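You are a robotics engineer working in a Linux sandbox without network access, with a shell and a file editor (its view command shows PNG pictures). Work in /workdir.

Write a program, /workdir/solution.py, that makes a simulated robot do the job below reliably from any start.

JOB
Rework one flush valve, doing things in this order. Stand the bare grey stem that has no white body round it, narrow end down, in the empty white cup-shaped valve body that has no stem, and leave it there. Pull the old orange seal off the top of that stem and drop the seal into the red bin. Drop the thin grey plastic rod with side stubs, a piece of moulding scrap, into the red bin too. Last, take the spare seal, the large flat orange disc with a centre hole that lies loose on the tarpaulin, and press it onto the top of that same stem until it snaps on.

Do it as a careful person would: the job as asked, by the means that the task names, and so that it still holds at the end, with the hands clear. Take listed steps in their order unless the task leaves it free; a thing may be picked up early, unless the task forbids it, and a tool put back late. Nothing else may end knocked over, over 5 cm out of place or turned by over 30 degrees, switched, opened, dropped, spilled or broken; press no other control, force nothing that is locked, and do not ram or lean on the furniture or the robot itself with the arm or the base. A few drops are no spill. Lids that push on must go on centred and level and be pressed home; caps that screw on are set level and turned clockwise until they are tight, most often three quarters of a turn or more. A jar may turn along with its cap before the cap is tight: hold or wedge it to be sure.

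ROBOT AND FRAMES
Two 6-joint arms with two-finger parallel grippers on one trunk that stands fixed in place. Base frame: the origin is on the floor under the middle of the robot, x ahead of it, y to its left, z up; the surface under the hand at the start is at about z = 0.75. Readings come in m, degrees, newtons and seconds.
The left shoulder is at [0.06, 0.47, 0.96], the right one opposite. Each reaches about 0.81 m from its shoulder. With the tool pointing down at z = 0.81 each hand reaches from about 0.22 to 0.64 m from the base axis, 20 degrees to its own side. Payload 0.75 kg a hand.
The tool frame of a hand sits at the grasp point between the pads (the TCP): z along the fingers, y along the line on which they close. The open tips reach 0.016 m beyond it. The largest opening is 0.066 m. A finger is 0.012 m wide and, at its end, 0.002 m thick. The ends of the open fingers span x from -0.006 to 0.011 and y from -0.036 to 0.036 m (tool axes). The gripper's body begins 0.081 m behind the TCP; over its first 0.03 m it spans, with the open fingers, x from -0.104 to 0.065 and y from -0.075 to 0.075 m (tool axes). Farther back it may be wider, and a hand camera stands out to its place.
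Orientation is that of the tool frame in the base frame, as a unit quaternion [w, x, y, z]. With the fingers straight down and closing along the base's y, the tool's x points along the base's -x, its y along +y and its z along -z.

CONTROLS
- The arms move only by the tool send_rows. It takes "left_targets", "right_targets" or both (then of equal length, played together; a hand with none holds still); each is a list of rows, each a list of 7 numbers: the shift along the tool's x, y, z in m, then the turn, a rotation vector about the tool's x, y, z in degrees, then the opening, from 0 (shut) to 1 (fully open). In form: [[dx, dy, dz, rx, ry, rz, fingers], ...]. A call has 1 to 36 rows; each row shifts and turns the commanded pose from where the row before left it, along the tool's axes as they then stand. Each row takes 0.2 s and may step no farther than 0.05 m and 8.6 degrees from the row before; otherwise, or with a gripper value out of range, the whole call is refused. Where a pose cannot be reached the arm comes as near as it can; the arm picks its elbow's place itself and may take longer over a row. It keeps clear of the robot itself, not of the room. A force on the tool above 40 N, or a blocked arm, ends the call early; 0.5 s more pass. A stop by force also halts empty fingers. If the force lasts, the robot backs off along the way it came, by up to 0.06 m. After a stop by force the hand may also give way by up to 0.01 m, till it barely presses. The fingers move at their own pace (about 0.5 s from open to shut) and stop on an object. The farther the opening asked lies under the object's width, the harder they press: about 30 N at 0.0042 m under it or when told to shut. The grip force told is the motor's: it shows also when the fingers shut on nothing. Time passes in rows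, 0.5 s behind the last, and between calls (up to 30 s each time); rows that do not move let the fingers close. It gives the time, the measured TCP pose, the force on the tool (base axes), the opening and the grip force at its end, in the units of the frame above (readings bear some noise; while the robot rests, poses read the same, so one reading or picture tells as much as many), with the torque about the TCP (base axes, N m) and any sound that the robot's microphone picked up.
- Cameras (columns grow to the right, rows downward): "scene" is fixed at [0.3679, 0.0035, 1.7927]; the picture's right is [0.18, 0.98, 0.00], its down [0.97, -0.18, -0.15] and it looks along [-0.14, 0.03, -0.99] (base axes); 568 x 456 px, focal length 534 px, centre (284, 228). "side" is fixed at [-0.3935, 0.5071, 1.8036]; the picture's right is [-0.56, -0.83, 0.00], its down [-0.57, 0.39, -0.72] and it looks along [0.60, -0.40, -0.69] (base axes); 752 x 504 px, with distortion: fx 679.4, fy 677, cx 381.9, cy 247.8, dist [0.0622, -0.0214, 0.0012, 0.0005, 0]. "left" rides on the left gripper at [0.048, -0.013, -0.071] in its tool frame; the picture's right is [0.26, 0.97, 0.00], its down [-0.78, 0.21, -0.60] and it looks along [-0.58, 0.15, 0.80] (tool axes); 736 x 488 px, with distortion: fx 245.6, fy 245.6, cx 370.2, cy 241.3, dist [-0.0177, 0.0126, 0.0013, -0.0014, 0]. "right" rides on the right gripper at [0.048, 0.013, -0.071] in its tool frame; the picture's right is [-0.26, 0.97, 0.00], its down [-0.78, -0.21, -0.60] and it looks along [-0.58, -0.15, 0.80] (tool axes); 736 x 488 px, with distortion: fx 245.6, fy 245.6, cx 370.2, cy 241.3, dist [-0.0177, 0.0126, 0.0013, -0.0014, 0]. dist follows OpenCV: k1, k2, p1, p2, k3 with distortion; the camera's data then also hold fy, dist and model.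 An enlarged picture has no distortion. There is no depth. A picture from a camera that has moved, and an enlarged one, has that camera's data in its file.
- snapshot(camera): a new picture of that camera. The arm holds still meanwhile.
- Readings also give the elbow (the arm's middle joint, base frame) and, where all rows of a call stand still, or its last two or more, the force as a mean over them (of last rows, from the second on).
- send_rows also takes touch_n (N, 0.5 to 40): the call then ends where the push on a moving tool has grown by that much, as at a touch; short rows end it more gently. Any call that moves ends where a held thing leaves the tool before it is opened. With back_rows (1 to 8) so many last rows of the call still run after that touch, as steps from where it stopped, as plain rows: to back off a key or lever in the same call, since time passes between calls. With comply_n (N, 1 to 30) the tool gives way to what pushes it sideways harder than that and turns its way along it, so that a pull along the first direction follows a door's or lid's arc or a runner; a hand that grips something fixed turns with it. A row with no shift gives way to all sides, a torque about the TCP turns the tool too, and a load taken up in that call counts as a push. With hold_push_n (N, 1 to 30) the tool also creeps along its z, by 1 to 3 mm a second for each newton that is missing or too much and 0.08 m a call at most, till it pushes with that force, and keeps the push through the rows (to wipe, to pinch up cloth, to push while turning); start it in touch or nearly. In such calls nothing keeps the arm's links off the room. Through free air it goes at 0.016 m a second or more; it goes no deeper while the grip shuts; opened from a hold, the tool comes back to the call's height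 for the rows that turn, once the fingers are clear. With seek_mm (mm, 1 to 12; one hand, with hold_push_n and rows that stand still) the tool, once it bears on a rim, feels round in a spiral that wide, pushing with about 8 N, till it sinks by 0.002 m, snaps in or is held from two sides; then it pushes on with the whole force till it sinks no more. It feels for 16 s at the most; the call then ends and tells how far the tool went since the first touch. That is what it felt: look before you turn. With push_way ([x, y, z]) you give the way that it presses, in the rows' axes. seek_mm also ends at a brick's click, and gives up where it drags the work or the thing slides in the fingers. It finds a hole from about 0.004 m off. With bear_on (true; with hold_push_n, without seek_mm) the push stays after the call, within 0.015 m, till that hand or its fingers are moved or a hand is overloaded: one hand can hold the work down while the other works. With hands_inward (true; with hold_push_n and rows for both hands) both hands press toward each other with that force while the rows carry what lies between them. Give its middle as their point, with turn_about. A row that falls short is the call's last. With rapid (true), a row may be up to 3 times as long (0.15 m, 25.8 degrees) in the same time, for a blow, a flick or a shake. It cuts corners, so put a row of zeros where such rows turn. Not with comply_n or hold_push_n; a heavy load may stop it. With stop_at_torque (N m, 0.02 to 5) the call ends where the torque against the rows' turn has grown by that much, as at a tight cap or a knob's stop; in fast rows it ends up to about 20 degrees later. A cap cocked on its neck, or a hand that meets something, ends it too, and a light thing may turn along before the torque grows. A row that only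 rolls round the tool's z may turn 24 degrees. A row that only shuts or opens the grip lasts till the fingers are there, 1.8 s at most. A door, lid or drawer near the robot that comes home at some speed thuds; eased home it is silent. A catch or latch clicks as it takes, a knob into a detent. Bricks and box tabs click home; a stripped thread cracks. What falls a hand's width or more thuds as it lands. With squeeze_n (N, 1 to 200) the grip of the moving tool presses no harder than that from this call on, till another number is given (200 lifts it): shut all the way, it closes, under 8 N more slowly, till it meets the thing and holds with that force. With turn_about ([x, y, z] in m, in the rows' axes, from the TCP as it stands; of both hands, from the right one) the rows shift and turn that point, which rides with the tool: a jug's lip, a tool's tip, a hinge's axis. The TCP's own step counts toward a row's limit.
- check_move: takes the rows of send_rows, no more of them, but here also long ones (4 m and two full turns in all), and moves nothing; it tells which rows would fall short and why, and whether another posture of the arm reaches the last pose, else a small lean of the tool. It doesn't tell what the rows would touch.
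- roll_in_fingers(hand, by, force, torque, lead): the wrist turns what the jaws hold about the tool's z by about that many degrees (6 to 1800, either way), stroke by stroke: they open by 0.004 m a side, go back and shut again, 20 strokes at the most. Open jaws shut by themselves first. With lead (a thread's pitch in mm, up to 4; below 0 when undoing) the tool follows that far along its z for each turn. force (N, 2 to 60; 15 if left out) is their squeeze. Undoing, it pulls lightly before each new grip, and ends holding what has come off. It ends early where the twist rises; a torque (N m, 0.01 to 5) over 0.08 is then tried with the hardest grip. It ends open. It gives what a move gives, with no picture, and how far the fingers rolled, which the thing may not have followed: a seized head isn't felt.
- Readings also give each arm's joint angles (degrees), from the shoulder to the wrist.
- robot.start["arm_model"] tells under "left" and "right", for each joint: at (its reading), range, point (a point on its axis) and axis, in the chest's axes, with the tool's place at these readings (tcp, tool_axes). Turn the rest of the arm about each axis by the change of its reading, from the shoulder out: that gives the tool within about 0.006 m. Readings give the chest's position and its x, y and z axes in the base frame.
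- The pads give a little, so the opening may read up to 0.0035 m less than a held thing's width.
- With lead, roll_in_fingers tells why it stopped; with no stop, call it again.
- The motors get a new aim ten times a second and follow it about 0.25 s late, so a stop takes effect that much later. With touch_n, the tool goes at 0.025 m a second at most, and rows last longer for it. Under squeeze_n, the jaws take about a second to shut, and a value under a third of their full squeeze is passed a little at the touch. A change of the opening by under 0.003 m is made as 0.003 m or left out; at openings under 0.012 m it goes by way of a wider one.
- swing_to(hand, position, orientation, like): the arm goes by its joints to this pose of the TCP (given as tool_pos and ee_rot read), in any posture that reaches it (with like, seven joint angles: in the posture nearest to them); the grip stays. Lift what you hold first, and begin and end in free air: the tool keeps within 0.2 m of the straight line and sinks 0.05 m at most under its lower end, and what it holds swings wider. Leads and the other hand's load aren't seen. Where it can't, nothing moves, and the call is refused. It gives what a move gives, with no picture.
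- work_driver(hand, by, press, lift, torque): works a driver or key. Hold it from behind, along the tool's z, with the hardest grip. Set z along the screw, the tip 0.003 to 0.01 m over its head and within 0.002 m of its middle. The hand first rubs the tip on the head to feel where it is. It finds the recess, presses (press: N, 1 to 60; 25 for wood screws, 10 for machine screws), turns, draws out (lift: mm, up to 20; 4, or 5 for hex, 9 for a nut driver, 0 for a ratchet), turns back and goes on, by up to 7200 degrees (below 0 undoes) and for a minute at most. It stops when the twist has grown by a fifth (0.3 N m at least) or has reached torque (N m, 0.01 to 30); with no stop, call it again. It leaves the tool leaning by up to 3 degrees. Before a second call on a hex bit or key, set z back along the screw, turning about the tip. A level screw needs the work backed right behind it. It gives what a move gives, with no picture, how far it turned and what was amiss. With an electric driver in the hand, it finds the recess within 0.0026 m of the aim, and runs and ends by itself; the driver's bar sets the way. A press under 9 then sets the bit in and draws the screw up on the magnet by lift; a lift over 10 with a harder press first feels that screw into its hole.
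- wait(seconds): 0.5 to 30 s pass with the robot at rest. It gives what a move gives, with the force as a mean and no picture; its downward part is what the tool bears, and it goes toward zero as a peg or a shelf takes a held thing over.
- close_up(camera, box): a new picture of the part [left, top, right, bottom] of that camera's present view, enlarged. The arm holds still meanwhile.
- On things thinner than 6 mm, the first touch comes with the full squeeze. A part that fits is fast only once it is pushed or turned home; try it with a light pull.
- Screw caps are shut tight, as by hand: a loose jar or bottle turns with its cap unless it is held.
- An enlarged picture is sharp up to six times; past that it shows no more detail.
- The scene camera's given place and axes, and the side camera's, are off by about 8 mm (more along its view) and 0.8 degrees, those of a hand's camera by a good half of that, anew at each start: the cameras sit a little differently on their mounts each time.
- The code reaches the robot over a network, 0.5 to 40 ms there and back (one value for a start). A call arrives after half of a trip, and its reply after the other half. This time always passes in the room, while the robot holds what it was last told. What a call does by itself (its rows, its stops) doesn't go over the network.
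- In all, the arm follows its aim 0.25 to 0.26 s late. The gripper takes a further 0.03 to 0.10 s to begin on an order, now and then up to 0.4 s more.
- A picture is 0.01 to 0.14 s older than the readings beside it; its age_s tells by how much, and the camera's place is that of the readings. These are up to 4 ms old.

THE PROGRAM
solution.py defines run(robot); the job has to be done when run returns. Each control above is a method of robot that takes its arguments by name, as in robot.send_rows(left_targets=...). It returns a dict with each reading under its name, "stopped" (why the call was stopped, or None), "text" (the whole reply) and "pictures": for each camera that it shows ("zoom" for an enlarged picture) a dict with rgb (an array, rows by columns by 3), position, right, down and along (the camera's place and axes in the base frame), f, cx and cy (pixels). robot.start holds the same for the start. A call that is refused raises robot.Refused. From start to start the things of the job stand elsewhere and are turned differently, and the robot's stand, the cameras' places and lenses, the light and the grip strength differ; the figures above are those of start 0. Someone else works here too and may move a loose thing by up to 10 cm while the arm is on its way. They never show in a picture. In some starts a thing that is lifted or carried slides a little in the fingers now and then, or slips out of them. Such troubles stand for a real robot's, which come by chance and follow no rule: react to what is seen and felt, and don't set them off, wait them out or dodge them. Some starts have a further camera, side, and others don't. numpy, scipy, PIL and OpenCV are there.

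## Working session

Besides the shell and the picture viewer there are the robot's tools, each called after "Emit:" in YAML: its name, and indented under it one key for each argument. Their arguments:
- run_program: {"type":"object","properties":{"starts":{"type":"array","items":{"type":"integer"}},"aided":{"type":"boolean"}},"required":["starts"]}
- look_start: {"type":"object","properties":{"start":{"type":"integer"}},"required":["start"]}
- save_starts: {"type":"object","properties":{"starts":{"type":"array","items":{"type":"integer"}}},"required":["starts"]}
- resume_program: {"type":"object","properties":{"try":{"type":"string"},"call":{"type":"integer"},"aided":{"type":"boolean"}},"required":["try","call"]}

Start 0 reads:
time: 0.0
left_tool_pos: [0.4045, 0.3517, 1.0951]
left_ee_rot: [-0.004, 0.0, 1.0, 0.003]
left_contact_force: [0.5, 0.3, -0.5]
left_ft_torque: [0.03, 0.04, -0.01]
left_finger_gap: 0.0661
left_grasp_force: 0.0
left_joint angles: [19.0, 1.7, 0.0, 81.3, -0.1, 97.6, 19.0]
left_elbow: [0.1248, 0.4479, 1.2579]
right_tool_pos: [0.2885, -0.0288, 1.0927]
right_ee_rot: [-0.004, -0.001, 1.0, -0.007]
right_contact_force: [-0.3, -1.4, 0.2]
right_ft_torque: [0.03, -0.04, -0.01]
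right_finger_gap: 0.0661
right_grasp_force: 0.0
right_joint angles: [62.6, 37.5, 0.0, 26.7, 0.1, 116.7, 62.5]
right_elbow: [0.1662, -0.266, 1.162]
chest position: [-0.0, 0.0001, 0.96]
chest axes: [[1.0, -0.0002, 0.0], [0.0002, 1.0, 0.0], [0.0, 0.0, 1.0]]
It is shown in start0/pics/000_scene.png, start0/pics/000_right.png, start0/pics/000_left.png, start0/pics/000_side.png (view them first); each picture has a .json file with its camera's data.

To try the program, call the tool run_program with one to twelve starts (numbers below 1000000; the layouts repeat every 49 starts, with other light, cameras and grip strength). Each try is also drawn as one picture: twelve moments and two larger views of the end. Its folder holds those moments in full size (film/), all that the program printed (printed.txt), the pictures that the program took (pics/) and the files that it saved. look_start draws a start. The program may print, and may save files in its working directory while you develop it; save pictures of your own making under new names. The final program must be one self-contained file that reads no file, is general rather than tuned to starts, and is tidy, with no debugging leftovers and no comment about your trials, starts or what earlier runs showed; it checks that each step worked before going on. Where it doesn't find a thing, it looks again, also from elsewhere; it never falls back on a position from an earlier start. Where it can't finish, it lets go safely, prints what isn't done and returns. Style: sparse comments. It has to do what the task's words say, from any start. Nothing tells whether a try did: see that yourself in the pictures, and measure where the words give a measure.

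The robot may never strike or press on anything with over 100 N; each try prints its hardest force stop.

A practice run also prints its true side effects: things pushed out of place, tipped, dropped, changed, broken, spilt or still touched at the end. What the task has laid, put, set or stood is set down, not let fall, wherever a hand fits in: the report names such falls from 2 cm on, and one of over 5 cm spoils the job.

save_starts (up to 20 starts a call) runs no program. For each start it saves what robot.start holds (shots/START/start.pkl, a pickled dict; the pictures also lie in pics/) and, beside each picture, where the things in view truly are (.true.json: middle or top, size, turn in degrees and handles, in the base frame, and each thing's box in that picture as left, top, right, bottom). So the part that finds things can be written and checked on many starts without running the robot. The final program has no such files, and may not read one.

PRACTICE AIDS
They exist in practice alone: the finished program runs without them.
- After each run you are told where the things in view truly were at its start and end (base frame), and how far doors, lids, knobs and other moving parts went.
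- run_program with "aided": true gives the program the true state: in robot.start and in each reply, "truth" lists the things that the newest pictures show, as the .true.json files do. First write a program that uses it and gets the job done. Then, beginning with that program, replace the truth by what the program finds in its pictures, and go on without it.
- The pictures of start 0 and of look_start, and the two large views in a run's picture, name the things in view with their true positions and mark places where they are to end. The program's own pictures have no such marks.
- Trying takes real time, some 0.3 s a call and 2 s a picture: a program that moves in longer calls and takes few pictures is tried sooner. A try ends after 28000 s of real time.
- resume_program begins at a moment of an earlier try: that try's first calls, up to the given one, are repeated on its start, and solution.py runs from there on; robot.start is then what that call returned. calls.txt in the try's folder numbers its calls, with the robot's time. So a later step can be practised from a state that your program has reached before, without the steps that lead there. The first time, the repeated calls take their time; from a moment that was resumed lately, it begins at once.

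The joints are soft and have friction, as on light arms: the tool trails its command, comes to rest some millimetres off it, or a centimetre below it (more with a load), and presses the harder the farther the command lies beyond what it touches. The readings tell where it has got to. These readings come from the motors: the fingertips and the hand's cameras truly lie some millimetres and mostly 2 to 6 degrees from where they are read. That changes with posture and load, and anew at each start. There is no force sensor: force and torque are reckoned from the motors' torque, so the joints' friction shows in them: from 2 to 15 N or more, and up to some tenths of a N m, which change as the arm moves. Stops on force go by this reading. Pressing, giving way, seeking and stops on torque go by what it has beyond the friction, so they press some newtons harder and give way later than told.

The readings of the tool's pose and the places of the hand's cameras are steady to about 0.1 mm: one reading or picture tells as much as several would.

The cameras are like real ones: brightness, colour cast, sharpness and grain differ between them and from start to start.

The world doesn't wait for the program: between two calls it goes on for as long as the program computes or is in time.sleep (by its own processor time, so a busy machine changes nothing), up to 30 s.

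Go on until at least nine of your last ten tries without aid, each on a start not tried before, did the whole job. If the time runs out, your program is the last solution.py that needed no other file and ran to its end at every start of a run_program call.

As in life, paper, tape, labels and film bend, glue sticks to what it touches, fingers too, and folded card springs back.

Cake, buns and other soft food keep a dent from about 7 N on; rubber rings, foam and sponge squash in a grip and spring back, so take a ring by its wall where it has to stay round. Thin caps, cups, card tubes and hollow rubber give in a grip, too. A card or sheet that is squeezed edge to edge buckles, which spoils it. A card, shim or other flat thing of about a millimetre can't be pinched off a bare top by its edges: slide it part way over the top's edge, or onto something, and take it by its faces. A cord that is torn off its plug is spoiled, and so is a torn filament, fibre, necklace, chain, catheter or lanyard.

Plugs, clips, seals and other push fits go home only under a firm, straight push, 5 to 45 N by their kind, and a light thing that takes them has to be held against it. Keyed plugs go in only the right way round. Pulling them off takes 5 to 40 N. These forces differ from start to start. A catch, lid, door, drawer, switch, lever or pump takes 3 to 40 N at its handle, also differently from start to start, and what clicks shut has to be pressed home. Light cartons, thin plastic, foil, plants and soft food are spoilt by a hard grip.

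```bash
cd /workdir; ls -laR . | head -50; cat start0/pics/*.json; nproc; python3 -c "import cv2, scipy, numpy; print(cv2.__version__, scipy.__version__, numpy.__version__)"; python3 --version
```

```text
.:
total 16
drwxr-xr-x  4 agent agent 4096 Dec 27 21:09 .
drwxr-xr-x 22 root  root  4096 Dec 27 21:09 ..
drwxr-xr-x  2 agent agent 4096 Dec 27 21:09 pics
drwxr-xr-x  3 agent agent 4096 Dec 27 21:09 start0

./pics:
total 8
drwxr-xr-x 2 agent agent 4096 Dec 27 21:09 .
drwxr-xr-x 4 agent agent 4096 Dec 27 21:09 ..

./start0:
total 12
drwxr-xr-x 3 agent agent 4096 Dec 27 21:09 .
drwxr-xr-x 4 agent agent 4096 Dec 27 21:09 ..
drwxr-xr-x 2 agent agent 4096 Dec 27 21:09 pics

./start0/pics:
total 2124
drwxr-xr-x 2 agent agent   4096 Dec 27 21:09 .
drwxr-xr-x 3 agent agent   4096 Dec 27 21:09 ..
-rw-r--r-- 1 agent agent    276 Jan  1  1970 000_left.json
-rw-r--r-- 1 agent agent 617569 Jan  1  1970 000_left.png
-rw-r--r-- 1 agent agent    280 Jan  1  1970 000_right.json
-rw-r--r-- 1 agent agent 474807 Jan  1  1970 000_right.png
-rw-r--r-- 1 agent agent    196 Jan  1  1970 000_scene.json
-rw-r--r-- 1 agent agent 419159 Jan  1  1970 000_scene.png
-rw-r--r-- 1 agent agent    275 Jan  1  1970 000_side.json
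-rw-r--r-- 1 agent agent 633189 Jan  1  1970 000_side.png
{"position": [0.3578, 0.3381, 1.1653], "right": [-0.2547, 0.967, 0.0075], "down": [0.7807, 0.2011, 0.5916], "along": [0.5706, 0.1566, -0.8062], "f": 245.6, "cx": 370.2, "cy": 241.3, "fy": 245.6, "dist": [-0.0177, 0.0126, 0.0013, -0.0014, 0], "model": "radial", "age_s": 0.029}{"position": [0.2408, -0.0161, 1.1643], "right": [0.2562, 0.9666, -0.0135], "down": [0.7798, -0.1985, 0.5938], "along": [0.5712, -0.1627, -0.8045], "f": 245.6, "cx": 370.2, "cy": 241.3, "fy": 245.6, "dist": [-0.0177, 0.0126, 0.0013, -0.0014, 0], "model": "radial", "age_s": 0.053}{"position": [0.3679, 0.0035, 1.7927], "right": [0.1849, 0.9828, 0.0], "down": [0.9722, -0.1829, -0.1459], "along": [-0.1433, 0.027, -0.9893], "f": 534.0, "cx": 284.0, "cy": 228.0, "age_s": 0.047}{"position": [-0.3935, 0.5071, 1.8036], "right": [-0.5601, -0.8284, 0.0], "down": [-0.5724, 0.387, -0.7229], "along": [0.5988, -0.4049, -0.691], "f": 679.4, "cx": 381.9, "cy": 247.8, "fy": 677.0, "dist": [0.0622, -0.0214, 0.0012, 0.0005, 0], "model": "radial", "age_s": 0.04}2
4.12.0 1.16.1 2.3.5
Python 3.13.15
```

View /workdir/start0/pics/000_scene.png

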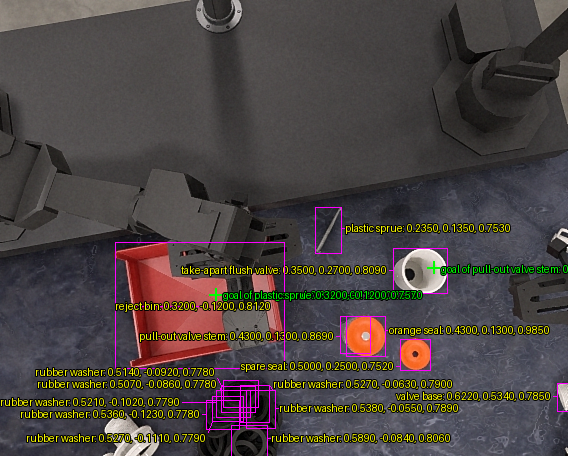

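View /workdir/start0/pics/000_right.png

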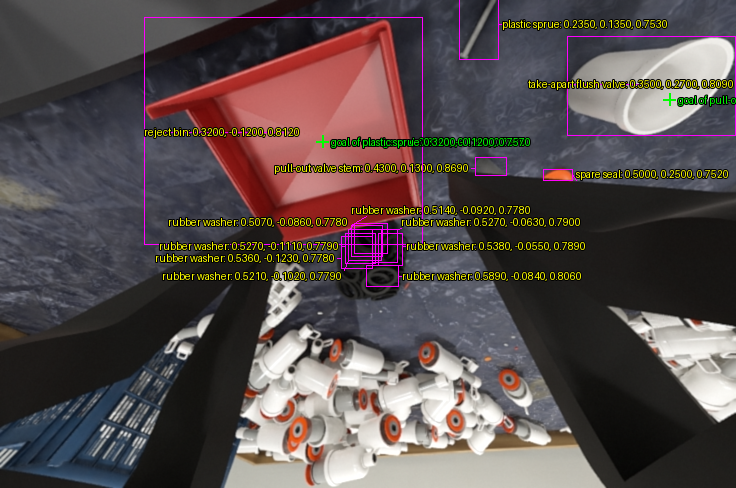

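View /workdir/start0/pics/000_left.png

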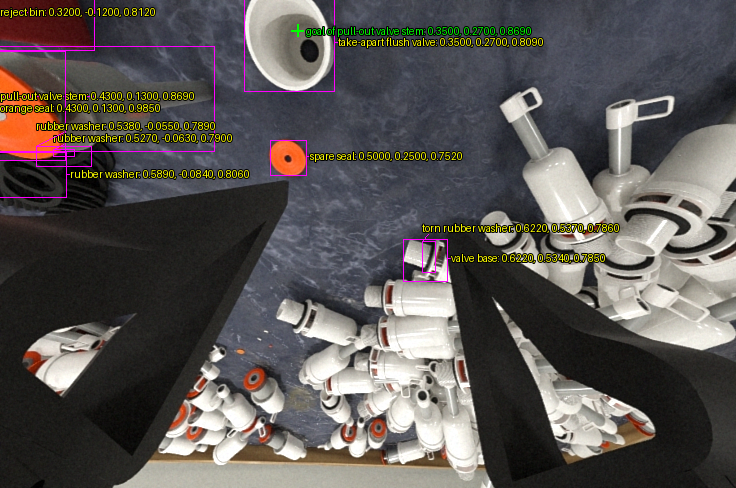

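View /workdir/start0/pics/000_side.png

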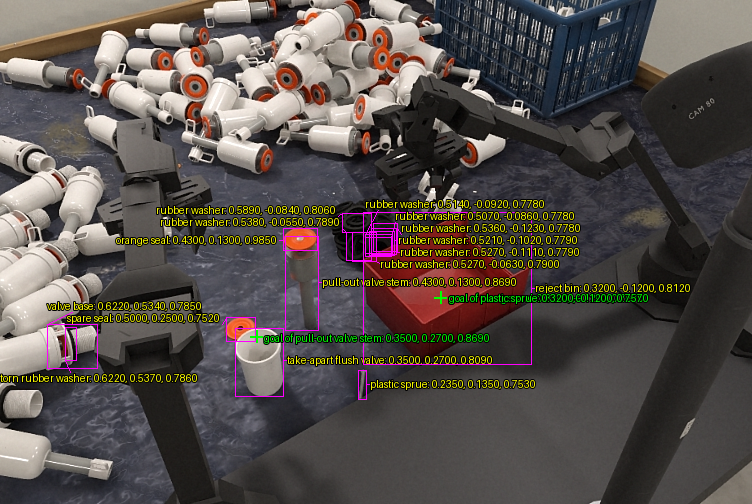

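Emit:
save_starts:
  starts: [0,1,2,3,4,5,6,7,8,9,10,11,12,13,14,15,16,17,18,19]

```text
shots/0: start.pkl, pics/000_scene.true.json, pics/000_right.true.json, pics/000_left.true.json, pics/000_side.true.json
shots/1: start.pkl, pics/000_scene.true.json, pics/000_right.true.json, pics/000_left.true.json, pics/000_side.true.json
shots/2: start.pkl, pics/000_scene.true.json, pics/000_right.true.json, pics/000_left.true.json, pics/000_side.true.json
shots/3: start.pkl, pics/000_scene.true.json, pics/000_right.true.json, pics/000_left.true.json, pics/000_side.true.json
shots/4: start.pkl, pics/000_scene.true.json, pics/000_right.true.json, pics/000_left.true.json, pics/000_side.true.json
shots/5: start.pkl, pics/000_scene.true.json, pics/000_right.true.json, pics/000_left.true.json, pics/000_side.true.json
shots/6: start.pkl, pics/000_scene.true.json, pics/000_right.true.json, pics/000_left.true.json, pics/000_side.true.json
shots/7: start.pkl, pics/000_scene.true.json, pics/000_right.true.json, pics/000_left.true.json, pics/000_side.true.json
shots/8: start.pkl, pics/000_scene.true.json, pics/000_right.true.json, pics/000_left.true.json, pics/000_side.true.json
shots/9: start.pkl, pics/000_scene.true.json, pics/000_right.true.json, pics/000_left.true.json, pics/000_side.true.json
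shots/10: start.pkl, pics/000_scene.true.json, pics/000_right.true.json, pics/000_left.true.json, pics/000_side.true.json
shots/11: start.pkl, pics/000_scene.true.json, pics/000_right.true.json, pics/000_left.true.json, pics/000_side.true.json
shots/12: start.pkl, pics/000_scene.true.json, pics/000_right.true.json, pics/000_left.true.json, pics/000_side.true.json
shots/13: start.pkl, pics/000_scene.true.json, pics/000_right.true.json, pics/000_left.true.json, pics/000_side.true.json
shots/14: start.pkl, pics/000_scene.true.json, pics/000_right.true.json, pics/000_left.true.json, pics/000_side.true.json
shots/15: start.pkl, pics/000_scene.true.json, pics/000_right.true.json, pics/000_left.true.json, pics/000_side.true.json
shots/16: start.pkl, pics/000_scene.true.json, pics/000_right.true.json, pics/000_left.true.json, pics/000_side.true.json
shots/17: start.pkl, pics/000_scene.true.json, pics/000_right.true.json, pics/000_left.true.json, pics/000_side.true.json
shots/18: start.pkl, pics/000_scene.true.json, pics/000_right.true.json, pics/000_left.true.json, pics/000_side.true.json
shots/19: start.pkl, pics/000_scene.true.json, pics/000_right.true.json, pics/000_left.true.json, pics/000_side.true.json
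```

```bash
cd /workdir; ls shots/0 shots/0/pics; cat shots/0/pics/000_scene.true.json; echo; python3 -c "
import pickle
d=pickle.load(open('shots/0/start.pkl','rb'))
for k,v in d.items():
    if k=='pictures':
        for c,p in v.items(): print(c,{a:(b if a!='rgb' else b.shape) for a,b in p.items()})
    else: print(k,':',v)
"
```

```text
shots/0:
pics
start.pkl

shots/0/pics:
000_left.json
000_left.png
000_left.true.json
000_right.json
000_right.png
000_right.true.json
000_scene.json
000_scene.png
000_scene.true.json
000_side.json
000_side.png
000_side.true.json
{"time_s": 0.0, "things": [{"name": "pull-out valve stem", "centre": [0.43, 0.13, 0.869], "size": [0.059, 0.059, 0.238], "yaw": -90.0, "tilt": 0, "foot_top_z": [0.75, 0.988], "box": [340, 316, 370, 353]}, {"name": "take-apart flush valve", "centre": [0.35, 0.27, 0.809], "size": [0.078, 0.078, 0.118], "yaw": -90.0, "tilt": 0, "foot_top_z": [0.75, 0.868], "box": [393, 248, 447, 293]}, {"name": "orange seal", "centre": [0.43, 0.13, 0.985], "size": [0.058, 0.058, 0.004], "yaw": -90.0, "tilt": 0, "foot_top_z": [0.983, 0.987], "box": [346, 316, 385, 356]}, {"name": "reject bin", "centre": [0.32, -0.12, 0.812], "size": [0.2, 0.26, 0.125], "yaw": 0.0, "tilt": 0, "foot_top_z": [0.75, 0.875], "handles": [[0.32, -0.247, 0.815]], "box": [115, 242, 284, 368]}, {"name": "plastic sprue", "centre": [0.235, 0.135, 0.753], "size": [0.099, 0.011, 0.007], "yaw": 142.0, "tilt": 0, "foot_top_z": [0.749, 0.757], "box": [315, 207, 341, 253]}, {"name": "spare seal", "centre": [0.5, 0.25, 0.752], "size": [0.058, 0.058, 0.004], "yaw": -90.0, "tilt": 0, "foot_top_z": [0.75, 0.753], "box": [400, 339, 430, 370]}, {"name": "rubber washer", "centre": [0.527, -0.063, 0.79], "size": [0.064, 0.064, 0.006], "yaw": 25.0, "tilt": 44, "foot_top_z":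 [0.756, 0.823], "box": [240, 385, 269, 422]}, {"name": "rubber washer", "centre": [0.507, -0.086, 0.778], "size": [0.064, 0.064, 0.006], "yaw": 122.0, "tilt": 56, "foot_top_z": [0.739, 0.816], "box": [223, 380, 258, 407]}, {"name": "rubber washer", "centre": [0.514, -0.092, 0.778], "size": [0.064, 0.064, 0.006], "yaw": 87.0, "tilt": 56, "foot_top_z": [0.745, 0.811], "box": [221, 386, 255, 412]}, {"name": "rubber washer", "centre": [0.538, -0.055, 0.789], "size": [0.064, 0.064, 0.006], "yaw": 144.0, "tilt": 45, "foot_top_z": [0.755, 0.823], "box": [246, 390, 275, 428]}, {"name": "rubber washer", "centre": [0.521, -0.102, 0.779], "size": [0.064, 0.064, 0.006], "yaw": 82.0, "tilt": 58, "foot_top_z": [0.75, 0.808], "box": [216, 390, 250, 417]}, {"name": "rubber washer", "centre": [0.527, -0.111, 0.779], "size": [0.064, 0.064, 0.006], "yaw": -179.0, "tilt": 58, "foot_top_z": [0.748, 0.81], "box": [212, 396, 243, 421]}, {"name": "rubber washer", "centre": [0.536, -0.123, 0.778], "size": [0.064, 0.064, 0.006], "yaw": -121.0, "tilt": 55, "foot_top_z": [0.74, 0.817], "box": [206, 400, 239, 429]}, {"name": "torn rubber washer", "centre": [0.622, 0.537, 0.786], "size": [0.064, 0.064, 0.006], "yaw": 17.0, "tilt": 108, "foot_top_z": [0.742, 0.83]}, {"name": "valve base", "centre": [0.622, 0.534, 0.785], "size": [0.078, 0.078, 0.083], "yaw": 17.0, "tilt": 108, "foot_top_z": [0.72, 0.85], "box": [557, 383, 568, 411]}, {"name": "rubber washer", "centre": [0.589, -0.084, 0.806], "size": [0.064, 0.064, 0.006], "yaw": -51.0, "tilt": 8, "foot_top_z": [0.796, 0.815], "box": [231, 425, 267, 456]}]}
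stopped : None
text : time: 0.0
left_tool_pos: [0.4045, 0.3517, 1.0951]
left_ee_rot: [-0.004, 0.0, 1.0, 0.003]
left_contact_force: [0.5, 0.3, -0.5]
left_ft_torque: [0.03, 0.04, -0.01]
left_finger_gap: 0.0661
left_grasp_force: 0.0
left_joint angles: [19.0, 1.7, 0.0, 81.3, -0.1, 97.6, 19.0]
left_elbow: [0.1248, 0.4479, 1.2579]
right_tool_pos: [0.2885, -0.0288, 1.0927]
right_ee_rot: [-0.004, -0.001, 1.0, -0.007]
right_contact_force: [-0.3, -1.4, 0.2]
right_ft_torque: [0.03, -0.04, -0.01]
right_finger_gap: 0.0661
right_grasp_force: 0.0
right_joint angles: [62.6, 37.5, 0.0, 26.7, 0.1, 116.7, 62.5]
right_elbow: [0.1662, -0.266, 1.162]
chest position: [-0.0, 0.0001, 0.96]
chest axes: [[1.0, -0.0002, 0.0], [0.0002, 1.0, 0.0], [0.0, 0.0, 1.0]]
time : 0.0
left_tool_pos : [0.4045, 0.3517, 1.0951]
left_ee_rot : [-0.004, 0.0, 1.0, 0.003]
left_contact_force : [0.5, 0.3, -0.5]
left_ft_torque : [0.03, 0.04, -0.01]
left_finger_gap : 0.0661
left_grasp_force : 0.0
left_joint angles : [19.0, 1.7, 0.0, 81.3, -0.1, 97.6, 19.0]
left_elbow : [0.1248, 0.4479, 1.2579]
right_tool_pos : [0.2885, -0.0288, 1.0927]
right_ee_rot : [-0.004, -0.001, 1.0, -0.007]
right_contact_force : [-0.3, -1.4, 0.2]
right_ft_torque : [0.03, -0.04, -0.01]
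right_finger_gap : 0.0661
right_grasp_force : 0.0
right_joint angles : [62.6, 37.5, 0.0, 26.7, 0.1, 116.7, 62.5]
right_elbow : [0.1662, -0.266, 1.162]
chest position : [-0.0, 0.0001, 0.96]
chest axes : [[1.0, -0.0002, 0.0], [0.0002, 1.0, 0.0], [0.0, 0.0, 1.0]]
scene {'position': array([0.3679, 0.0035, 1.7927]), 'right': array([0.1849, 0.9828, 0.    ]), 'down': array([ 0.9722, -0.1829, -0.1459]), 'along': array([-0.1433,  0.027 , -0.9893]), 'f': 534.0, 'cx': 284.0, 'cy': 228.0, 'age_s': 0.047, 'rgb': (456, 568, 3)}
right {'position': array([ 0.2408, -0.0161,  1.1643]), 'right': array([ 0.2562,  0.9666, -0.0135]), 'down': array([ 0.7798, -0.1985,  0.5938]), 'along': array([ 0.5712, -0.1627, -0.8045]), 'f': 245.6, 'cx': 370.2, 'cy': 241.3, 'fy': 245.6, 'dist': array([-0.0177,  0.0126,  0.0013, -0.0014,  0.    ]), 'model': 'radial', 'age_s': 0.053, 'rgb': (488, 736, 3)}
left {'position': array([0.3578, 0.3381, 1.1653]), 'right': array([-0.2547,  0.967 ,  0.0075]), 'down': array([0.7807, 0.2011, 0.5916]), 'along': array([ 0.5706,  0.1566, -0.8062]), 'f': 245.6, 'cx': 370.2, 'cy': 241.3, 'fy': 245.6, 'dist': array([-0.0177,  0.0126,  0.0013, -0.0014,  0.    ]), 'model': 'radial', 'age_s': 0.029, 'rgb': (488, 736, 3)}
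side {'position': array([-0.3935,  0.5071,  1.8036]), 'right': array([-0.5601, -0.8284,  0.    ]), 'down': array([-0.5724,  0.387 , -0.7229]), 'along': array([ 0.5988, -0.4049, -0.691 ]), 'f': 679.4, 'cx': 381.9, 'cy': 247.8, 'fy': 677.0, 'dist': array([ 0.0622, -0.0214,  0.0012,  0.0005,  0.    ]), 'model': 'radial', 'age_s': 0.04, 'rgb': (504, 752, 3)}
arm_model : {'left': {'at': [18.99, 1.65, 0.0, 81.32, -0.08, 97.58, 18.96], 'range': [[-175.0, 175.0], [-104.0, 70.0], [0.0, 0.0], [2.0, 178.0], [-175.0, 175.0], [-105.0, 126.0], [-175.0, 175.0]], 'point': [[0.06, 0.47, -0.048], [0.06, 0.47, 0.0], [0.06, 0.47, 0.0], [0.1245, 0.4478, 0.2982], [0.3122, 0.3832, 0.3226], [0.406, 0.351, 0.3349], [0.4051, 0.3514, 0.2302]], 'axis': [[0.0, 0.0, -1.0], [0.3254, 0.9456, 0.0], [0.0, 0.0, 0.0], [0.3254, 0.9456, 0.0], [-0.9385, 0.3229, -0.1224], [0.3252, 0.9457, 0.0015], [0.0086, -0.0045, 1.0]], 'slides': [False, False, False, False, False, False, False], 'tcp': [0.4044, 0.3519, 0.1352], 'tool_axes': [[-1.0, -0.0005, 0.0078], [-0.0004, 1.0, 0.0045], [-0.0078, 0.0045, -1.0]]}, 'right': {'at': [62.58, 37.48, 0.0, 26.72, 0.06, 116.67, 62.49], 'range': [[-175.0, 175.0], [-104.0, 70.0], [0.0, 0.0], [2.0, 178.0], [-175.0, 175.0], [-105.0, 126.0], [-175.0, 175.0]], 'point': [[0.06, -0.47, -0.0481], [0.06, -0.47, 0.0], [0.06, -0.47, 0.0], [0.1658, -0.266, 0.2018], [0.2487, -0.1062, 0.2889], [0.2902, -0.0262, 0.3324], [0.2894, -0.0276, 0.2277]], 'axis': [[0.0, 0.0, 1.0], [-0.8877, 0.4604, 0.0], [0.0, 0.0, 0.0], [-0.8877, 0.4604, 0.0], [0.4145, 0.7992, 0.4352], [-0.8879, 0.4601, 0.0009], [-0.0078, -0.0131, -0.9999]], 'slides': [False, False, False, False, False, False, False], 'tcp': [0.2887, -0.0289, 0.1327], 'tool_axes': [[-1.0, -0.0012, 0.007], [-0.0013, 0.9999, -0.0131], [-0.007, -0.0131,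 -0.9999]]}}
```

Emit:
save_starts:
  starts: [20,21,22,23,24,25,26,27,28,29,30,31,32,33,34,35,36,37,38,39]

```text
shots/20: start.pkl, pics/000_scene.true.json, pics/000_right.true.json, pics/000_left.true.json, pics/000_side.true.json
shots/21: start.pkl, pics/000_scene.true.json, pics/000_right.true.json, pics/000_left.true.json, pics/000_side.true.json
shots/22: start.pkl, pics/000_scene.true.json, pics/000_right.true.json, pics/000_left.true.json, pics/000_side.true.json
shots/23: start.pkl, pics/000_scene.true.json, pics/000_right.true.json, pics/000_left.true.json, pics/000_side.true.json
shots/24: start.pkl, pics/000_scene.true.json, pics/000_right.true.json, pics/000_left.true.json, pics/000_side.true.json
shots/25: start.pkl, pics/000_scene.true.json, pics/000_right.true.json, pics/000_left.true.json, pics/000_side.true.json
shots/26: start.pkl, pics/000_scene.true.json, pics/000_right.true.json, pics/000_left.true.json, pics/000_side.true.json
shots/27: start.pkl, pics/000_scene.true.json, pics/000_right.true.json, pics/000_left.true.json, pics/000_side.true.json
shots/28: start.pkl, pics/000_scene.true.json, pics/000_right.true.json, pics/000_left.true.json, pics/000_side.true.json
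shots/29: start.pkl, pics/000_scene.true.json, pics/000_right.true.json, pics/000_left.true.json, pics/000_side.true.json
shots/30: start.pkl, pics/000_scene.true.json, pics/000_right.true.json, pics/000_left.true.json, pics/000_side.true.json
shots/31: start.pkl, pics/000_scene.true.json, pics/000_right.true.json, pics/000_left.true.json, pics/000_side.true.json
shots/32: start.pkl, pics/000_scene.true.json, pics/000_right.true.json, pics/000_left.true.json, pics/000_side.true.json
shots/33: start.pkl, pics/000_scene.true.json, pics/000_right.true.json, pics/000_left.true.json, pics/000_side.true.json
shots/34: start.pkl, pics/000_scene.true.json, pics/000_right.true.json, pics/000_left.true.json, pics/000_side.true.json
shots/35: start.pkl, pics/000_scene.true.json, pics/000_right.true.json, pics/000_left.true.json, pics/000_side.true.json
shots/36: start.pkl, pics/000_scene.true.json, pics/000_right.true.json, pics/000_left.true.json, pics/000_side.true.json
shots/37: start.pkl, pics/000_scene.true.json, pics/000_right.true.json, pics/000_left.true.json, pics/000_side.true.json
shots/38: start.pkl, pics/000_scene.true.json, pics/000_right.true.json, pics/000_left.true.json, pics/000_side.true.json
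shots/39: start.pkl, pics/000_scene.true.json, pics/000_right.true.json, pics/000_left.true.json, pics/000_side.true.json
```

Emit:
save_starts:
  starts: [40,41,42,43,44,45,46,47,48,49,50,51,52,53,54,55,56,57,58,59]

```text
shots/40: start.pkl, pics/000_scene.true.json, pics/000_right.true.json, pics/000_left.true.json, pics/000_side.true.json
shots/41: start.pkl, pics/000_scene.true.json, pics/000_right.true.json, pics/000_left.true.json, pics/000_side.true.json
shots/42: start.pkl, pics/000_scene.true.json, pics/000_right.true.json, pics/000_left.true.json, pics/000_side.true.json
shots/43: start.pkl, pics/000_scene.true.json, pics/000_right.true.json, pics/000_left.true.json, pics/000_side.true.json
shots/44: start.pkl, pics/000_scene.true.json, pics/000_right.true.json, pics/000_left.true.json, pics/000_side.true.json
shots/45: start.pkl, pics/000_scene.true.json, pics/000_right.true.json, pics/000_left.true.json, pics/000_side.true.json
shots/46: start.pkl, pics/000_scene.true.json, pics/000_right.true.json, pics/000_left.true.json, pics/000_side.true.json
shots/47: start.pkl, pics/000_scene.true.json, pics/000_right.true.json, pics/000_left.true.json, pics/000_side.true.json
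shots/48: start.pkl, pics/000_scene.true.json, pics/000_right.true.json, pics/000_left.true.json, pics/000_side.true.json
shots/49: start.pkl, pics/000_scene.true.json, pics/000_right.true.json, pics/000_left.true.json, pics/000_side.true.json
shots/50: start.pkl, pics/000_scene.true.json, pics/000_right.true.json, pics/000_left.true.json, pics/000_side.true.json
shots/51: start.pkl, pics/000_scene.true.json, pics/000_right.true.json, pics/000_left.true.json, pics/000_side.true.json
shots/52: start.pkl, pics/000_scene.true.json, pics/000_right.true.json, pics/000_left.true.json, pics/000_side.true.json
shots/53: start.pkl, pics/000_scene.true.json, pics/000_right.true.json, pics/000_left.true.json, pics/000_side.true.json
shots/54: start.pkl, pics/000_scene.true.json, pics/000_right.true.json, pics/000_left.true.json, pics/000_side.true.json
shots/55: start.pkl, pics/000_scene.true.json, pics/000_right.true.json, pics/000_left.true.json, pics/000_side.true.json
shots/56: start.pkl, pics/000_scene.true.json, pics/000_right.true.json, pics/000_left.true.json, pics/000_side.true.json
shots/57: start.pkl, pics/000_scene.true.json, pics/000_right.true.json, pics/000_left.true.json, pics/000_side.true.json
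shots/58: start.pkl, pics/000_scene.true.json, pics/000_right.true.json, pics/000_left.true.json, pics/000_side.true.json
shots/59: start.pkl, pics/000_scene.true.json, pics/000_right.true.json, pics/000_left.true.json, pics/000_side.true.json
```

```bash
cd /workdir; mkdir -p tools; cat > tools/layouts.py <<'E'
import json,pickle,glob,os
import numpy as np
for s in range(60):
    d=pickle.load(open(f'shots/{s}/start.pkl','rb'))
    T={}
    for f in glob.glob(f'shots/{s}/pics/*.true.json'):
        for t in json.load(open(f))['things']:
            T.setdefault(t['name'],t)
    o=f"{s:2d} {'S' if 'side' in d['pictures'] else '-'} "
    for n in ['pull-out valve stem','take-apart flush valve','spare seal','plastic sprue','reject bin']:
        t=T.get(n)
        o+= f"{n.split()[-1][:4]} {t['centre'][0]:.3f},{t['centre'][1]:+.3f},{t['centre'][2]:.3f} y{t['yaw']:+4.0f} | " if t else f'{n} NONE | '
    o+=f"L{np.round(d['left_tool_pos'],2)} R{np.round(d['right_tool_pos'],2)} cam{np.round(d['pictures']['scene']['position'],2)} ch{np.round(d['chest position'],2)}"
    print(o)
E
python3 tools/layouts.py
```

```text
 0 S stem 0.430,+0.130,0.869 y -90 | valv 0.350,+0.270,0.809 y -90 | seal 0.500,+0.250,0.752 y -90 | spru 0.235,+0.135,0.753 y+142 | bin 0.320,-0.120,0.812 y  +0 | L[0.4  0.35 1.1 ] R[ 0.29 -0.03  1.09] cam[0.37 0.   1.79] ch[-0.    0.    0.96]
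 1 S stem 0.430,+0.130,0.869 y -90 | valv 0.350,+0.270,0.809 y -90 | seal 0.500,+0.250,0.752 y -90 | spru 0.249,+0.179,0.753 y  +6 | bin 0.320,-0.120,0.812 y  +0 | L[0.36 0.28 1.1 ] R[ 0.29 -0.03  1.09] cam[ 0.   -0.09  1.73] ch[ 0.   -0.    0.96]
 2 S stem 0.430,+0.130,0.869 y -90 | valv 0.350,+0.270,0.809 y -90 | seal 0.500,+0.250,0.752 y -90 | spru 0.288,+0.199,0.753 y+179 | bin 0.320,-0.120,0.812 y  +0 | L[0.35 0.32 1.12] R[ 0.3  -0.47  1.16] cam[0.57 0.03 1.81] ch[ 0.   -0.    0.96]
 3 S stem 0.430,+0.080,0.869 y -90 | valv 0.350,+0.220,0.809 y -90 | spare seal NONE | spru 0.252,+0.022,0.753 y-112 | bin 0.320,-0.170,0.812 y  +0 | L[0.28 0.22 1.15] R[ 0.28 -0.07  1.09] cam[0.53 0.02 1.75] ch[-0.   -0.    0.96]
 4 S stem 0.430,+0.130,0.869 y -90 | valv 0.350,+0.270,0.809 y -90 | spare seal NONE | spru 0.327,+0.143,0.753 y -32 | bin 0.320,-0.120,0.812 y  +0 | L[0.3  0.29 1.17] R[ 0.29 -0.03  1.09] cam[0.55 0.02 1.75] ch[ 0.   -0.    0.96]
 5 S stem 0.430,+0.130,0.869 y -90 | valv 0.350,+0.270,0.809 y -90 | spare seal NONE | spru 0.311,+0.034,0.753 y+177 | bin 0.320,-0.120,0.812 y  +0 | L[0.28 0.22 1.16] R[ 0.29 -0.03  1.09] cam[0.57 0.   2.11] ch[-0.    0.    0.96]
 6 S stem 0.430,+0.080,0.869 y -90 | valv 0.350,+0.220,0.809 y -90 | seal 0.500,+0.200,0.752 y -90 | spru 0.343,+0.084,0.753 y+146 | bin 0.320,-0.170,0.812 y  +0 | L[0.3  0.19 1.14] R[ 0.29 -0.05  1.09] cam[-0.17 -0.06  2.05] ch[ 0.   -0.    0.96]
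 7 S stem 0.430,+0.080,0.869 y -90 | valv 0.350,+0.220,0.809 y -90 | spare seal NONE | spru 0.240,+0.099,0.753 y  +4 | bin 0.320,-0.170,0.812 y  +0 | L[0.29 0.21 1.16] R[ 0.29 -0.04  1.09] cam[0.59 0.04 1.73] ch[-0.   -0.    0.96]
 8 S stem 0.530,+0.080,0.869 y -90 | valv 0.450,+0.220,0.809 y -90 | spare seal NONE | spru 0.378,+0.021,0.753 y-100 | bin 0.420,-0.170,0.812 y  +0 | L[0.3  0.19 1.09] R[ 0.27 -0.1   1.09] cam[ 0.5  -0.25  1.75] ch[-0.    0.    0.96]
 9 S stem 0.430,+0.080,0.869 y -90 | valv 0.350,+0.220,0.809 y -90 | seal 0.500,+0.200,0.752 y -90 | spru 0.237,+0.098,0.753 y -73 | bin 0.320,-0.170,0.812 y  +0 | L[0.34 0.25 1.09] R[ 0.28 -0.06  1.09] cam[-0.13 -0.15  2.06] ch[-0.    0.    0.96]
10 S stem 0.480,+0.130,0.869 y -90 | valv 0.400,+0.270,0.809 y -90 | spare seal NONE | spru 0.341,+0.186,0.753 y +13 | bin 0.370,-0.120,0.812 y  +0 | L[0.28 0.22 1.15] R[ 0.29 -0.04  1.09] cam[0.54 0.12 1.76] ch[ 0.   -0.    0.96]
11 S stem 0.430,+0.080,0.869 y -90 | valv 0.350,+0.220,0.809 y -90 | seal 0.500,+0.200,0.752 y -90 | spru 0.363,+0.109,0.753 y -80 | bin 0.320,-0.170,0.812 y  +0 | L[0.33 0.26 1.1 ] R[ 0.29 -0.04  1.09] cam[-0.    0.09  1.73] ch[ 0.   -0.    0.96]
12 S stem 0.480,+0.030,0.869 y -90 | valv 0.400,+0.170,0.809 y -90 | seal 0.550,+0.150,0.752 y -90 | spru 0.264,+0.009,0.753 y+133 | bin 0.370,-0.220,0.812 y  +0 | L[0.26 0.12 1.09] R[ 0.28 -0.09  1.09] cam[ 0.48 -0.3   1.75] ch[-0.    0.    0.96]
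13 S stem 0.430,+0.130,0.869 y -90 | valv 0.350,+0.270,0.809 y -90 | spare seal NONE | spru 0.237,+0.094,0.753 y -14 | bin 0.320,-0.120,0.812 y  +0 | L[0.3  0.29 1.17] R[ 0.29 -0.03  1.09] cam[ 0.58 -0.08  1.73] ch[ 0.   -0.    0.96]
14 S stem 0.430,+0.130,0.869 y -90 | valv 0.350,+0.270,0.809 y -90 | seal 0.500,+0.250,0.752 y -90 | spru 0.259,+0.163,0.753 y +50 | bin 0.320,-0.120,0.812 y  +0 | L[0.31 0.28 1.15] R[ 0.3  -0.47  1.16] cam[0.35 0.   1.86] ch[-0.   -0.    0.96]
15 S stem 0.430,+0.080,0.869 y -90 | valv 0.350,+0.220,0.809 y -90 | spare seal NONE | spru 0.328,+0.126,0.753 y  +7 | bin 0.320,-0.170,0.812 y  +0 | L[0.28 0.22 1.16] R[ 0.29 -0.05  1.09] cam[0.48 0.04 1.77] ch[-0.   -0.    0.96]
16 S stem 0.530,+0.080,0.869 y -90 | valv 0.450,+0.220,0.809 y -90 | spare seal NONE | spru 0.394,+0.119,0.753 y-121 | bin 0.420,-0.170,0.812 y  +0 | L[0.3  0.18 1.09] R[ 0.28 -0.09  1.09] cam[0.55 0.01 1.78] ch[-0.    0.    0.96]
17 S stem 0.480,+0.030,0.869 y -90 | valv 0.400,+0.170,0.809 y -90 | seal 0.550,+0.150,0.752 y -90 | spru 0.318,+0.011,0.753 y +14 | bin 0.370,-0.220,0.812 y  +0 | L[0.27 0.12 1.09] R[ 0.28 -0.08  1.09] cam[ 0.5  -0.11  1.78] ch[0.   0.   0.96]
18 S stem 0.430,+0.080,0.869 y -90 | valv 0.350,+0.220,0.809 y -90 | seal 0.500,+0.200,0.752 y -90 | spru 0.257,+0.072,0.753 y  -4 | bin 0.320,-0.170,0.812 y  +0 | L[0.3  0.2  1.13] R[ 0.29 -0.04  1.09] cam[ 0.48 -0.03  1.77] ch[-0.    0.    0.96]
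19 S stem 0.430,+0.080,0.869 y -90 | valv 0.350,+0.220,0.809 y -90 | seal 0.500,+0.200,0.752 y -90 | spru 0.357,+0.024,0.753 y+172 | bin 0.320,-0.170,0.812 y  +0 | L[0.31 0.18 1.09] R[ 0.28 -0.07  1.09] cam[ 0.34 -0.07  1.79] ch[ 0.   -0.    0.96]
20 S stem 0.480,+0.030,0.869 y -90 | valv 0.400,+0.170,0.809 y -90 | seal 0.550,+0.150,0.752 y -90 | spru 0.378,+0.019,0.753 y -91 | bin 0.370,-0.220,0.812 y  +0 | L[0.31 0.17 1.09] R[ 0.27 -0.1   1.13] cam[ 0.38 -0.12  1.79] ch[0.   0.   0.96]
21 S stem 0.430,+0.130,0.869 y -90 | valv 0.350,+0.270,0.809 y -90 | seal 0.500,+0.250,0.752 y -90 | spru 0.330,+0.124,0.753 y +58 | bin 0.320,-0.120,0.812 y  +0 | L[0.33 0.26 1.09] R[ 0.29 -0.05  1.09] cam[ 0.41 -0.06  2.13] ch[0.   0.   0.96]
22 S stem 0.430,+0.130,0.869 y -90 | valv 0.350,+0.270,0.809 y -90 | seal 0.500,+0.250,0.752 y -90 | spru 0.363,+0.154,0.753 y -84 | bin 0.320,-0.120,0.812 y  +0 | L[0.31 0.28 1.12] R[ 0.3  -0.47  1.16] cam[ 0.31 -0.17  1.86] ch[-0.   -0.    0.96]
23 S stem 0.530,+0.080,0.869 y -90 | valv 0.450,+0.220,0.809 y -90 | seal 0.600,+0.200,0.752 y -90 | spru 0.297,+0.028,0.753 y +70 | bin 0.420,-0.170,0.812 y  +0 | L[0.35 0.23 1.09] R[ 0.28 -0.09  1.09] cam[ 0.58 -0.06  1.77] ch[-0.   -0.    0.96]
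24 S stem 0.480,+0.130,0.869 y -90 | valv 0.400,+0.270,0.809 y -90 | spare seal NONE | spru 0.407,+0.113,0.753 y +97 | bin 0.370,-0.120,0.812 y  +0 | L[0.3  0.29 1.13] R[ 0.29 -0.04  1.09] cam[ 0.45 -0.27  1.72] ch[0.   0.   0.96]
25 S stem 0.430,+0.080,0.869 y -90 | valv 0.350,+0.220,0.809 y -90 | seal 0.500,+0.200,0.752 y -90 | spru 0.234,+0.070,0.753 y+121 | bin 0.320,-0.170,0.812 y  +0 | L[0.3  0.19 1.1 ] R[ 0.29 -0.05  1.09] cam[ 0.51 -0.04  1.76] ch[0.   0.   0.96]
26 S stem 0.430,+0.130,0.869 y -90 | valv 0.350,+0.270,0.809 y -90 | seal 0.500,+0.250,0.752 y -90 | spru 0.315,+0.133,0.753 y -31 | bin 0.320,-0.120,0.812 y  +0 | L[0.31 0.28 1.13] R[ 0.29 -0.04  1.09] cam[0.61 0.04 1.72] ch[ 0.   -0.    0.96]
27 S stem 0.530,+0.080,0.869 y -90 | valv 0.450,+0.220,0.809 y -90 | spare seal NONE | spru 0.300,+0.031,0.753 y+150 | bin 0.420,-0.170,0.812 y  +0 | L[0.29 0.21 1.14] R[ 0.27 -0.1   1.09] cam[ 0.55 -0.26  1.74] ch[ 0.   -0.    0.96]
28 S stem 0.430,+0.080,0.869 y -90 | valv 0.350,+0.220,0.809 y -90 | spare seal NONE | spru 0.274,+0.083,0.753 y +44 | bin 0.320,-0.170,0.812 y  +0 | L[0.27 0.22 1.16] R[ 0.28 -0.06  1.09] cam[ 0.37 -0.01  1.79] ch[0.   0.   0.96]
29 S stem 0.430,+0.080,0.869 y -90 | valv 0.350,+0.220,0.809 y -90 | seal 0.500,+0.200,0.752 y -90 | spru 0.301,+0.049,0.753 y -39 | bin 0.320,-0.170,0.812 y  +0 | L[0.3  0.19 1.14] R[ 0.28 -0.06  1.09] cam[ 0.57 -0.09  1.74] ch[ 0.   -0.    0.96]
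30 S stem 0.430,+0.080,0.869 y -90 | valv 0.350,+0.220,0.809 y -90 | seal 0.500,+0.200,0.752 y -90 | spru 0.294,+0.121,0.753 y-129 | bin 0.320,-0.170,0.812 y  +0 | L[0.33 0.25 1.09] R[ 0.28 -0.06  1.09] cam[ 0.12 -0.16  2.12] ch[-0.   -0.    0.96]
31 S stem 0.430,+0.080,0.869 y -90 | valv 0.350,+0.220,0.809 y -90 | seal 0.500,+0.200,0.752 y -90 | spru 0.321,+0.110,0.753 y-112 | bin 0.320,-0.170,0.812 y  +0 | L[0.29 0.2  1.09] R[ 0.28 -0.08  1.09] cam[ 0.31 -0.2   1.77] ch[-0.    0.    0.96]
32 S stem 0.480,+0.080,0.869 y -90 | valv 0.400,+0.220,0.809 y -90 | seal 0.550,+0.200,0.752 y -90 | spru 0.336,+0.036,0.753 y+103 | bin 0.370,-0.170,0.812 y  +0 | L[0.32 0.16 1.09] R[ 0.28 -0.06  1.09] cam[ 0.52 -0.22  1.74] ch[-0.    0.    0.96]
33 S stem 0.430,+0.080,0.869 y -90 | valv 0.350,+0.220,0.809 y -90 | seal 0.500,+0.200,0.752 y -90 | spru 0.331,+0.094,0.753 y -70 | bin 0.320,-0.170,0.812 y  +0 | L[0.3  0.19 1.09] R[ 0.28 -0.06  1.09] cam[ 0.39 -0.07  1.78] ch[-0.    0.    0.96]
34 S stem 0.430,+0.080,0.869 y -90 | valv 0.350,+0.220,0.809 y -90 | seal 0.500,+0.200,0.752 y -90 | spru 0.256,+0.123,0.753 y -89 | bin 0.320,-0.170,0.812 y  +0 | L[0.34 0.24 1.09] R[ 0.29 -0.04  1.09] cam[ 0.18 -0.02  1.78] ch[0.   0.   0.96]
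35 S stem 0.480,+0.080,0.869 y -90 | valv 0.400,+0.220,0.809 y -90 | spare seal NONE | spru 0.270,+0.056,0.753 y  +4 | bin 0.370,-0.170,0.812 y  +0 | L[0.28 0.21 1.12] R[ 0.29 -0.05  1.09] cam[ 0.47 -0.04  1.78] ch[ 0.   -0.    0.96]
36 S stem 0.430,+0.080,0.869 y -90 | valv 0.350,+0.220,0.809 y -90 | seal 0.500,+0.200,0.752 y -90 | spru 0.357,+0.139,0.753 y+170 | bin 0.320,-0.170,0.812 y  +0 | L[0.3  0.19 1.09] R[ 0.29 -0.04  1.09] cam[0.4  0.01 1.78] ch[-0.    0.    0.96]
37 S stem 0.530,+0.080,0.869 y -90 | valv 0.450,+0.220,0.809 y -90 | spare seal NONE | spru 0.302,+0.066,0.753 y -68 | bin 0.420,-0.170,0.812 y  +0 | L[0.31 0.17 1.09] R[ 0.28 -0.09  1.09] cam[ 0.31 -0.05  1.79] ch[ 0.   -0.    0.96]
38 S stem 0.430,+0.080,0.869 y -90 | valv 0.350,+0.220,0.809 y -90 | seal 0.500,+0.200,0.752 y -90 | spru 0.333,+0.087,0.753 y -31 | bin 0.320,-0.170,0.812 y  +0 | L[0.3  0.18 1.09] R[ 0.28 -0.06  1.12] cam[ 0.4  -0.07  1.78] ch[-0.   -0.    0.96]
39 S stem 0.430,+0.130,0.869 y -90 | valv 0.350,+0.270,0.809 y -90 | seal 0.500,+0.250,0.752 y -90 | spru 0.323,+0.103,0.753 y+142 | bin 0.320,-0.120,0.812 y  +0 | L[0.35 0.3  1.09] R[ 0.3  -0.47  1.16] cam[ 0.02 -0.16  1.82] ch[-0.    0.    0.96]
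40 S stem 0.430,+0.080,0.869 y -90 | valv 0.350,+0.220,0.809 y -90 | seal 0.500,+0.200,0.752 y -90 | spru 0.316,+0.036,0.753 y +27 | bin 0.320,-0.170,0.812 y  +0 | L[0.31 0.18 1.09] R[ 0.28 -0.06  1.09] cam[ 0.6  -0.17  2.09] ch[0.   0.   0.96]
41 S stem 0.430,+0.080,0.869 y -90 | valv 0.350,+0.220,0.809 y -90 | seal 0.500,+0.200,0.752 y -90 | spru 0.297,+0.023,0.753 y+140 | bin 0.320,-0.170,0.812 y  +0 | L[0.3  0.19 1.09] R[ 0.28 -0.09  1.09] cam[ 0.35 -0.05  1.79] ch[ 0.   -0.    0.96]
42 S stem 0.430,+0.080,0.869 y -90 | valv 0.350,+0.220,0.809 y -90 | seal 0.500,+0.200,0.752 y -90 | spru 0.339,+0.130,0.753 y-143 | bin 0.320,-0.170,0.812 y  +0 | L[0.32 0.26 1.1 ] R[ 0.29 -0.05  1.09] cam[ 0.02 -0.05  1.74] ch[-0.   -0.    0.96]
43 S stem 0.430,+0.080,0.869 y -90 | valv 0.350,+0.220,0.809 y -90 | seal 0.500,+0.200,0.752 y -90 | spru 0.267,+0.067,0.753 y -45 | bin 0.320,-0.170,0.812 y  +0 | L[0.31 0.18 1.09] R[ 0.29 -0.05  1.09] cam[ 0.51 -0.06  1.76] ch[-0.   -0.    0.96]
44 S stem 0.430,+0.130,0.869 y -90 | valv 0.350,+0.270,0.809 y -90 | seal 0.500,+0.250,0.752 y -90 | spru 0.312,+0.066,0.753 y-172 | bin 0.320,-0.120,0.812 y  +0 | L[0.32 0.27 1.13] R[ 0.3  -0.47  1.16] cam[-0.02 -0.05  1.81] ch[0.   0.   0.96]
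45 S stem 0.430,+0.130,0.869 y -90 | valv 0.350,+0.270,0.809 y -90 | seal 0.500,+0.250,0.752 y -90 | spru 0.304,+0.070,0.753 y+123 | bin 0.320,-0.120,0.812 y  +0 | L[0.28 0.21 1.14] R[ 0.3  -0.47  1.16] cam[ 0.45 -0.    1.85] ch[-0.    0.    0.96]
46 S stem 0.430,+0.080,0.869 y -90 | valv 0.350,+0.220,0.809 y -90 | seal 0.500,+0.200,0.752 y -90 | spru 0.325,+0.112,0.753 y+118 | bin 0.320,-0.170,0.812 y  +0 | L[0.29 0.2  1.13] R[ 0.29 -0.04  1.09] cam[ 0.35 -0.05  1.79] ch[-0.    0.    0.96]
47 S stem 0.480,+0.030,0.869 y -90 | valv 0.400,+0.170,0.809 y -90 | seal 0.550,+0.150,0.752 y -90 | spru 0.319,+0.043,0.753 y -55 | bin 0.370,-0.220,0.812 y  +0 | L[0.31 0.17 1.1 ] R[ 0.28 -0.08  1.09] cam[ 0.43 -0.15  1.78] ch[-0.   -0.    0.96]
48 S stem 0.430,+0.080,0.869 y -90 | valv 0.350,+0.220,0.809 y -90 | seal 0.500,+0.200,0.752 y -90 | spru 0.371,+0.004,0.753 y+164 | bin 0.320,-0.170,0.812 y  +0 | L[0.34 0.24 1.09] R[ 0.29 -0.04  1.09] cam[ 0.53 -0.2   2.1 ] ch[-0.   -0.    0.96]
49 S stem 0.430,+0.130,0.869 y -90 | valv 0.350,+0.270,0.809 y -90 | spare seal NONE | spru 0.235,+0.135,0.753 y+142 | bin 0.320,-0.120,0.812 y  +0 | L[0.3  0.29 1.16] R[ 0.3  -0.47  1.16] cam[ 0.54 -0.1   1.83] ch[ 0.   -0.    0.96]
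50 S stem 0.430,+0.130,0.869 y -90 | valv 0.350,+0.270,0.809 y -90 | spare seal NONE | spru 0.249,+0.179,0.753 y  +6 | bin 0.320,-0.120,0.812 y  +0 | L[0.28 0.22 1.15] R[ 0.29 -0.04  1.09] cam[ 0.39 -0.08  1.78] ch[0.   0.   0.96]
51 S stem 0.430,+0.130,0.869 y -90 | valv 0.350,+0.270,0.809 y -90 | seal 0.500,+0.250,0.752 y -90 | spru 0.289,+0.199,0.753 y+179 | bin 0.320,-0.120,0.812 y  +0 | L[0.39 0.42 1.09] R[ 0.29 -0.02  1.09] cam[-0.05  0.18  2.12] ch[0.   0.   0.96]
52 S stem 0.430,+0.080,0.869 y -90 | valv 0.350,+0.220,0.809 y -90 | seal 0.500,+0.200,0.752 y -90 | spru 0.252,+0.022,0.753 y-112 | bin 0.320,-0.170,0.812 y  +0 | L[0.3  0.2  1.09] R[ 0.28 -0.07  1.09] cam[ 0.54 -0.01  1.75] ch[ 0.   -0.    0.96]
53 S stem 0.430,+0.130,0.869 y -90 | valv 0.350,+0.270,0.809 y -90 | seal 0.500,+0.250,0.752 y -90 | spru 0.327,+0.143,0.753 y -32 | bin 0.320,-0.120,0.812 y  +0 | L[0.31 0.28 1.12] R[ 0.3  -0.47  1.16] cam[ 0.35 -0.1   1.86] ch[0.   0.   0.96]
54 S stem 0.430,+0.130,0.869 y -90 | valv 0.350,+0.270,0.809 y -90 | seal 0.500,+0.250,0.752 y -90 | spru 0.311,+0.034,0.753 y+177 | bin 0.320,-0.120,0.812 y  +0 | L[0.29 0.2  1.12] R[ 0.3  -0.47  1.16] cam[ 0.   -0.17  1.81] ch[ 0.   -0.    0.96]
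55 S stem 0.430,+0.080,0.869 y -90 | valv 0.350,+0.220,0.809 y -90 | seal 0.500,+0.200,0.752 y -90 | spru 0.343,+0.084,0.753 y+146 | bin 0.320,-0.170,0.812 y  +0 | L[0.34 0.25 1.09] R[ 0.28 -0.07  1.09] cam[ 0.37 -0.15  1.78] ch[-0.   -0.    0.96]
56 S stem 0.430,+0.080,0.869 y -90 | valv 0.350,+0.220,0.809 y -90 | seal 0.500,+0.200,0.752 y -90 | spru 0.240,+0.099,0.753 y  +4 | bin 0.320,-0.170,0.812 y  +0 | L[0.38 0.3  1.09] R[ 0.28 -0.06  1.09] cam[ 0.23 -0.08  1.78] ch[-0.   -0.    0.96]
57 S stem 0.530,+0.080,0.869 y -90 | valv 0.450,+0.220,0.809 y -90 | spare seal NONE | spru 0.378,+0.021,0.753 y-100 | bin 0.420,-0.170,0.812 y  +0 | L[0.31 0.18 1.09] R[ 0.27 -0.1   1.09] cam[0.47 0.13 1.77] ch[ 0.   -0.    0.96]
58 S stem 0.430,+0.080,0.869 y -90 | valv 0.350,+0.220,0.809 y -90 | seal 0.500,+0.200,0.752 y -90 | spru 0.237,+0.098,0.753 y -73 | bin 0.320,-0.170,0.812 y  +0 | L[0.31 0.18 1.09] R[ 0.29 -0.04  1.09] cam[ 0.71 -0.1   2.06] ch[-0.   -0.    0.96]
59 S stem 0.480,+0.130,0.869 y -90 | valv 0.400,+0.270,0.809 y -90 | spare seal NONE | spru 0.341,+0.186,0.753 y +13 | bin 0.370,-0.120,0.812 y  +0 | L[0.28 0.21 1.12] R[ 0.29 -0.05  1.09] cam[ 0.53 -0.02  1.76] ch[-0.   -0.    0.96]
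```

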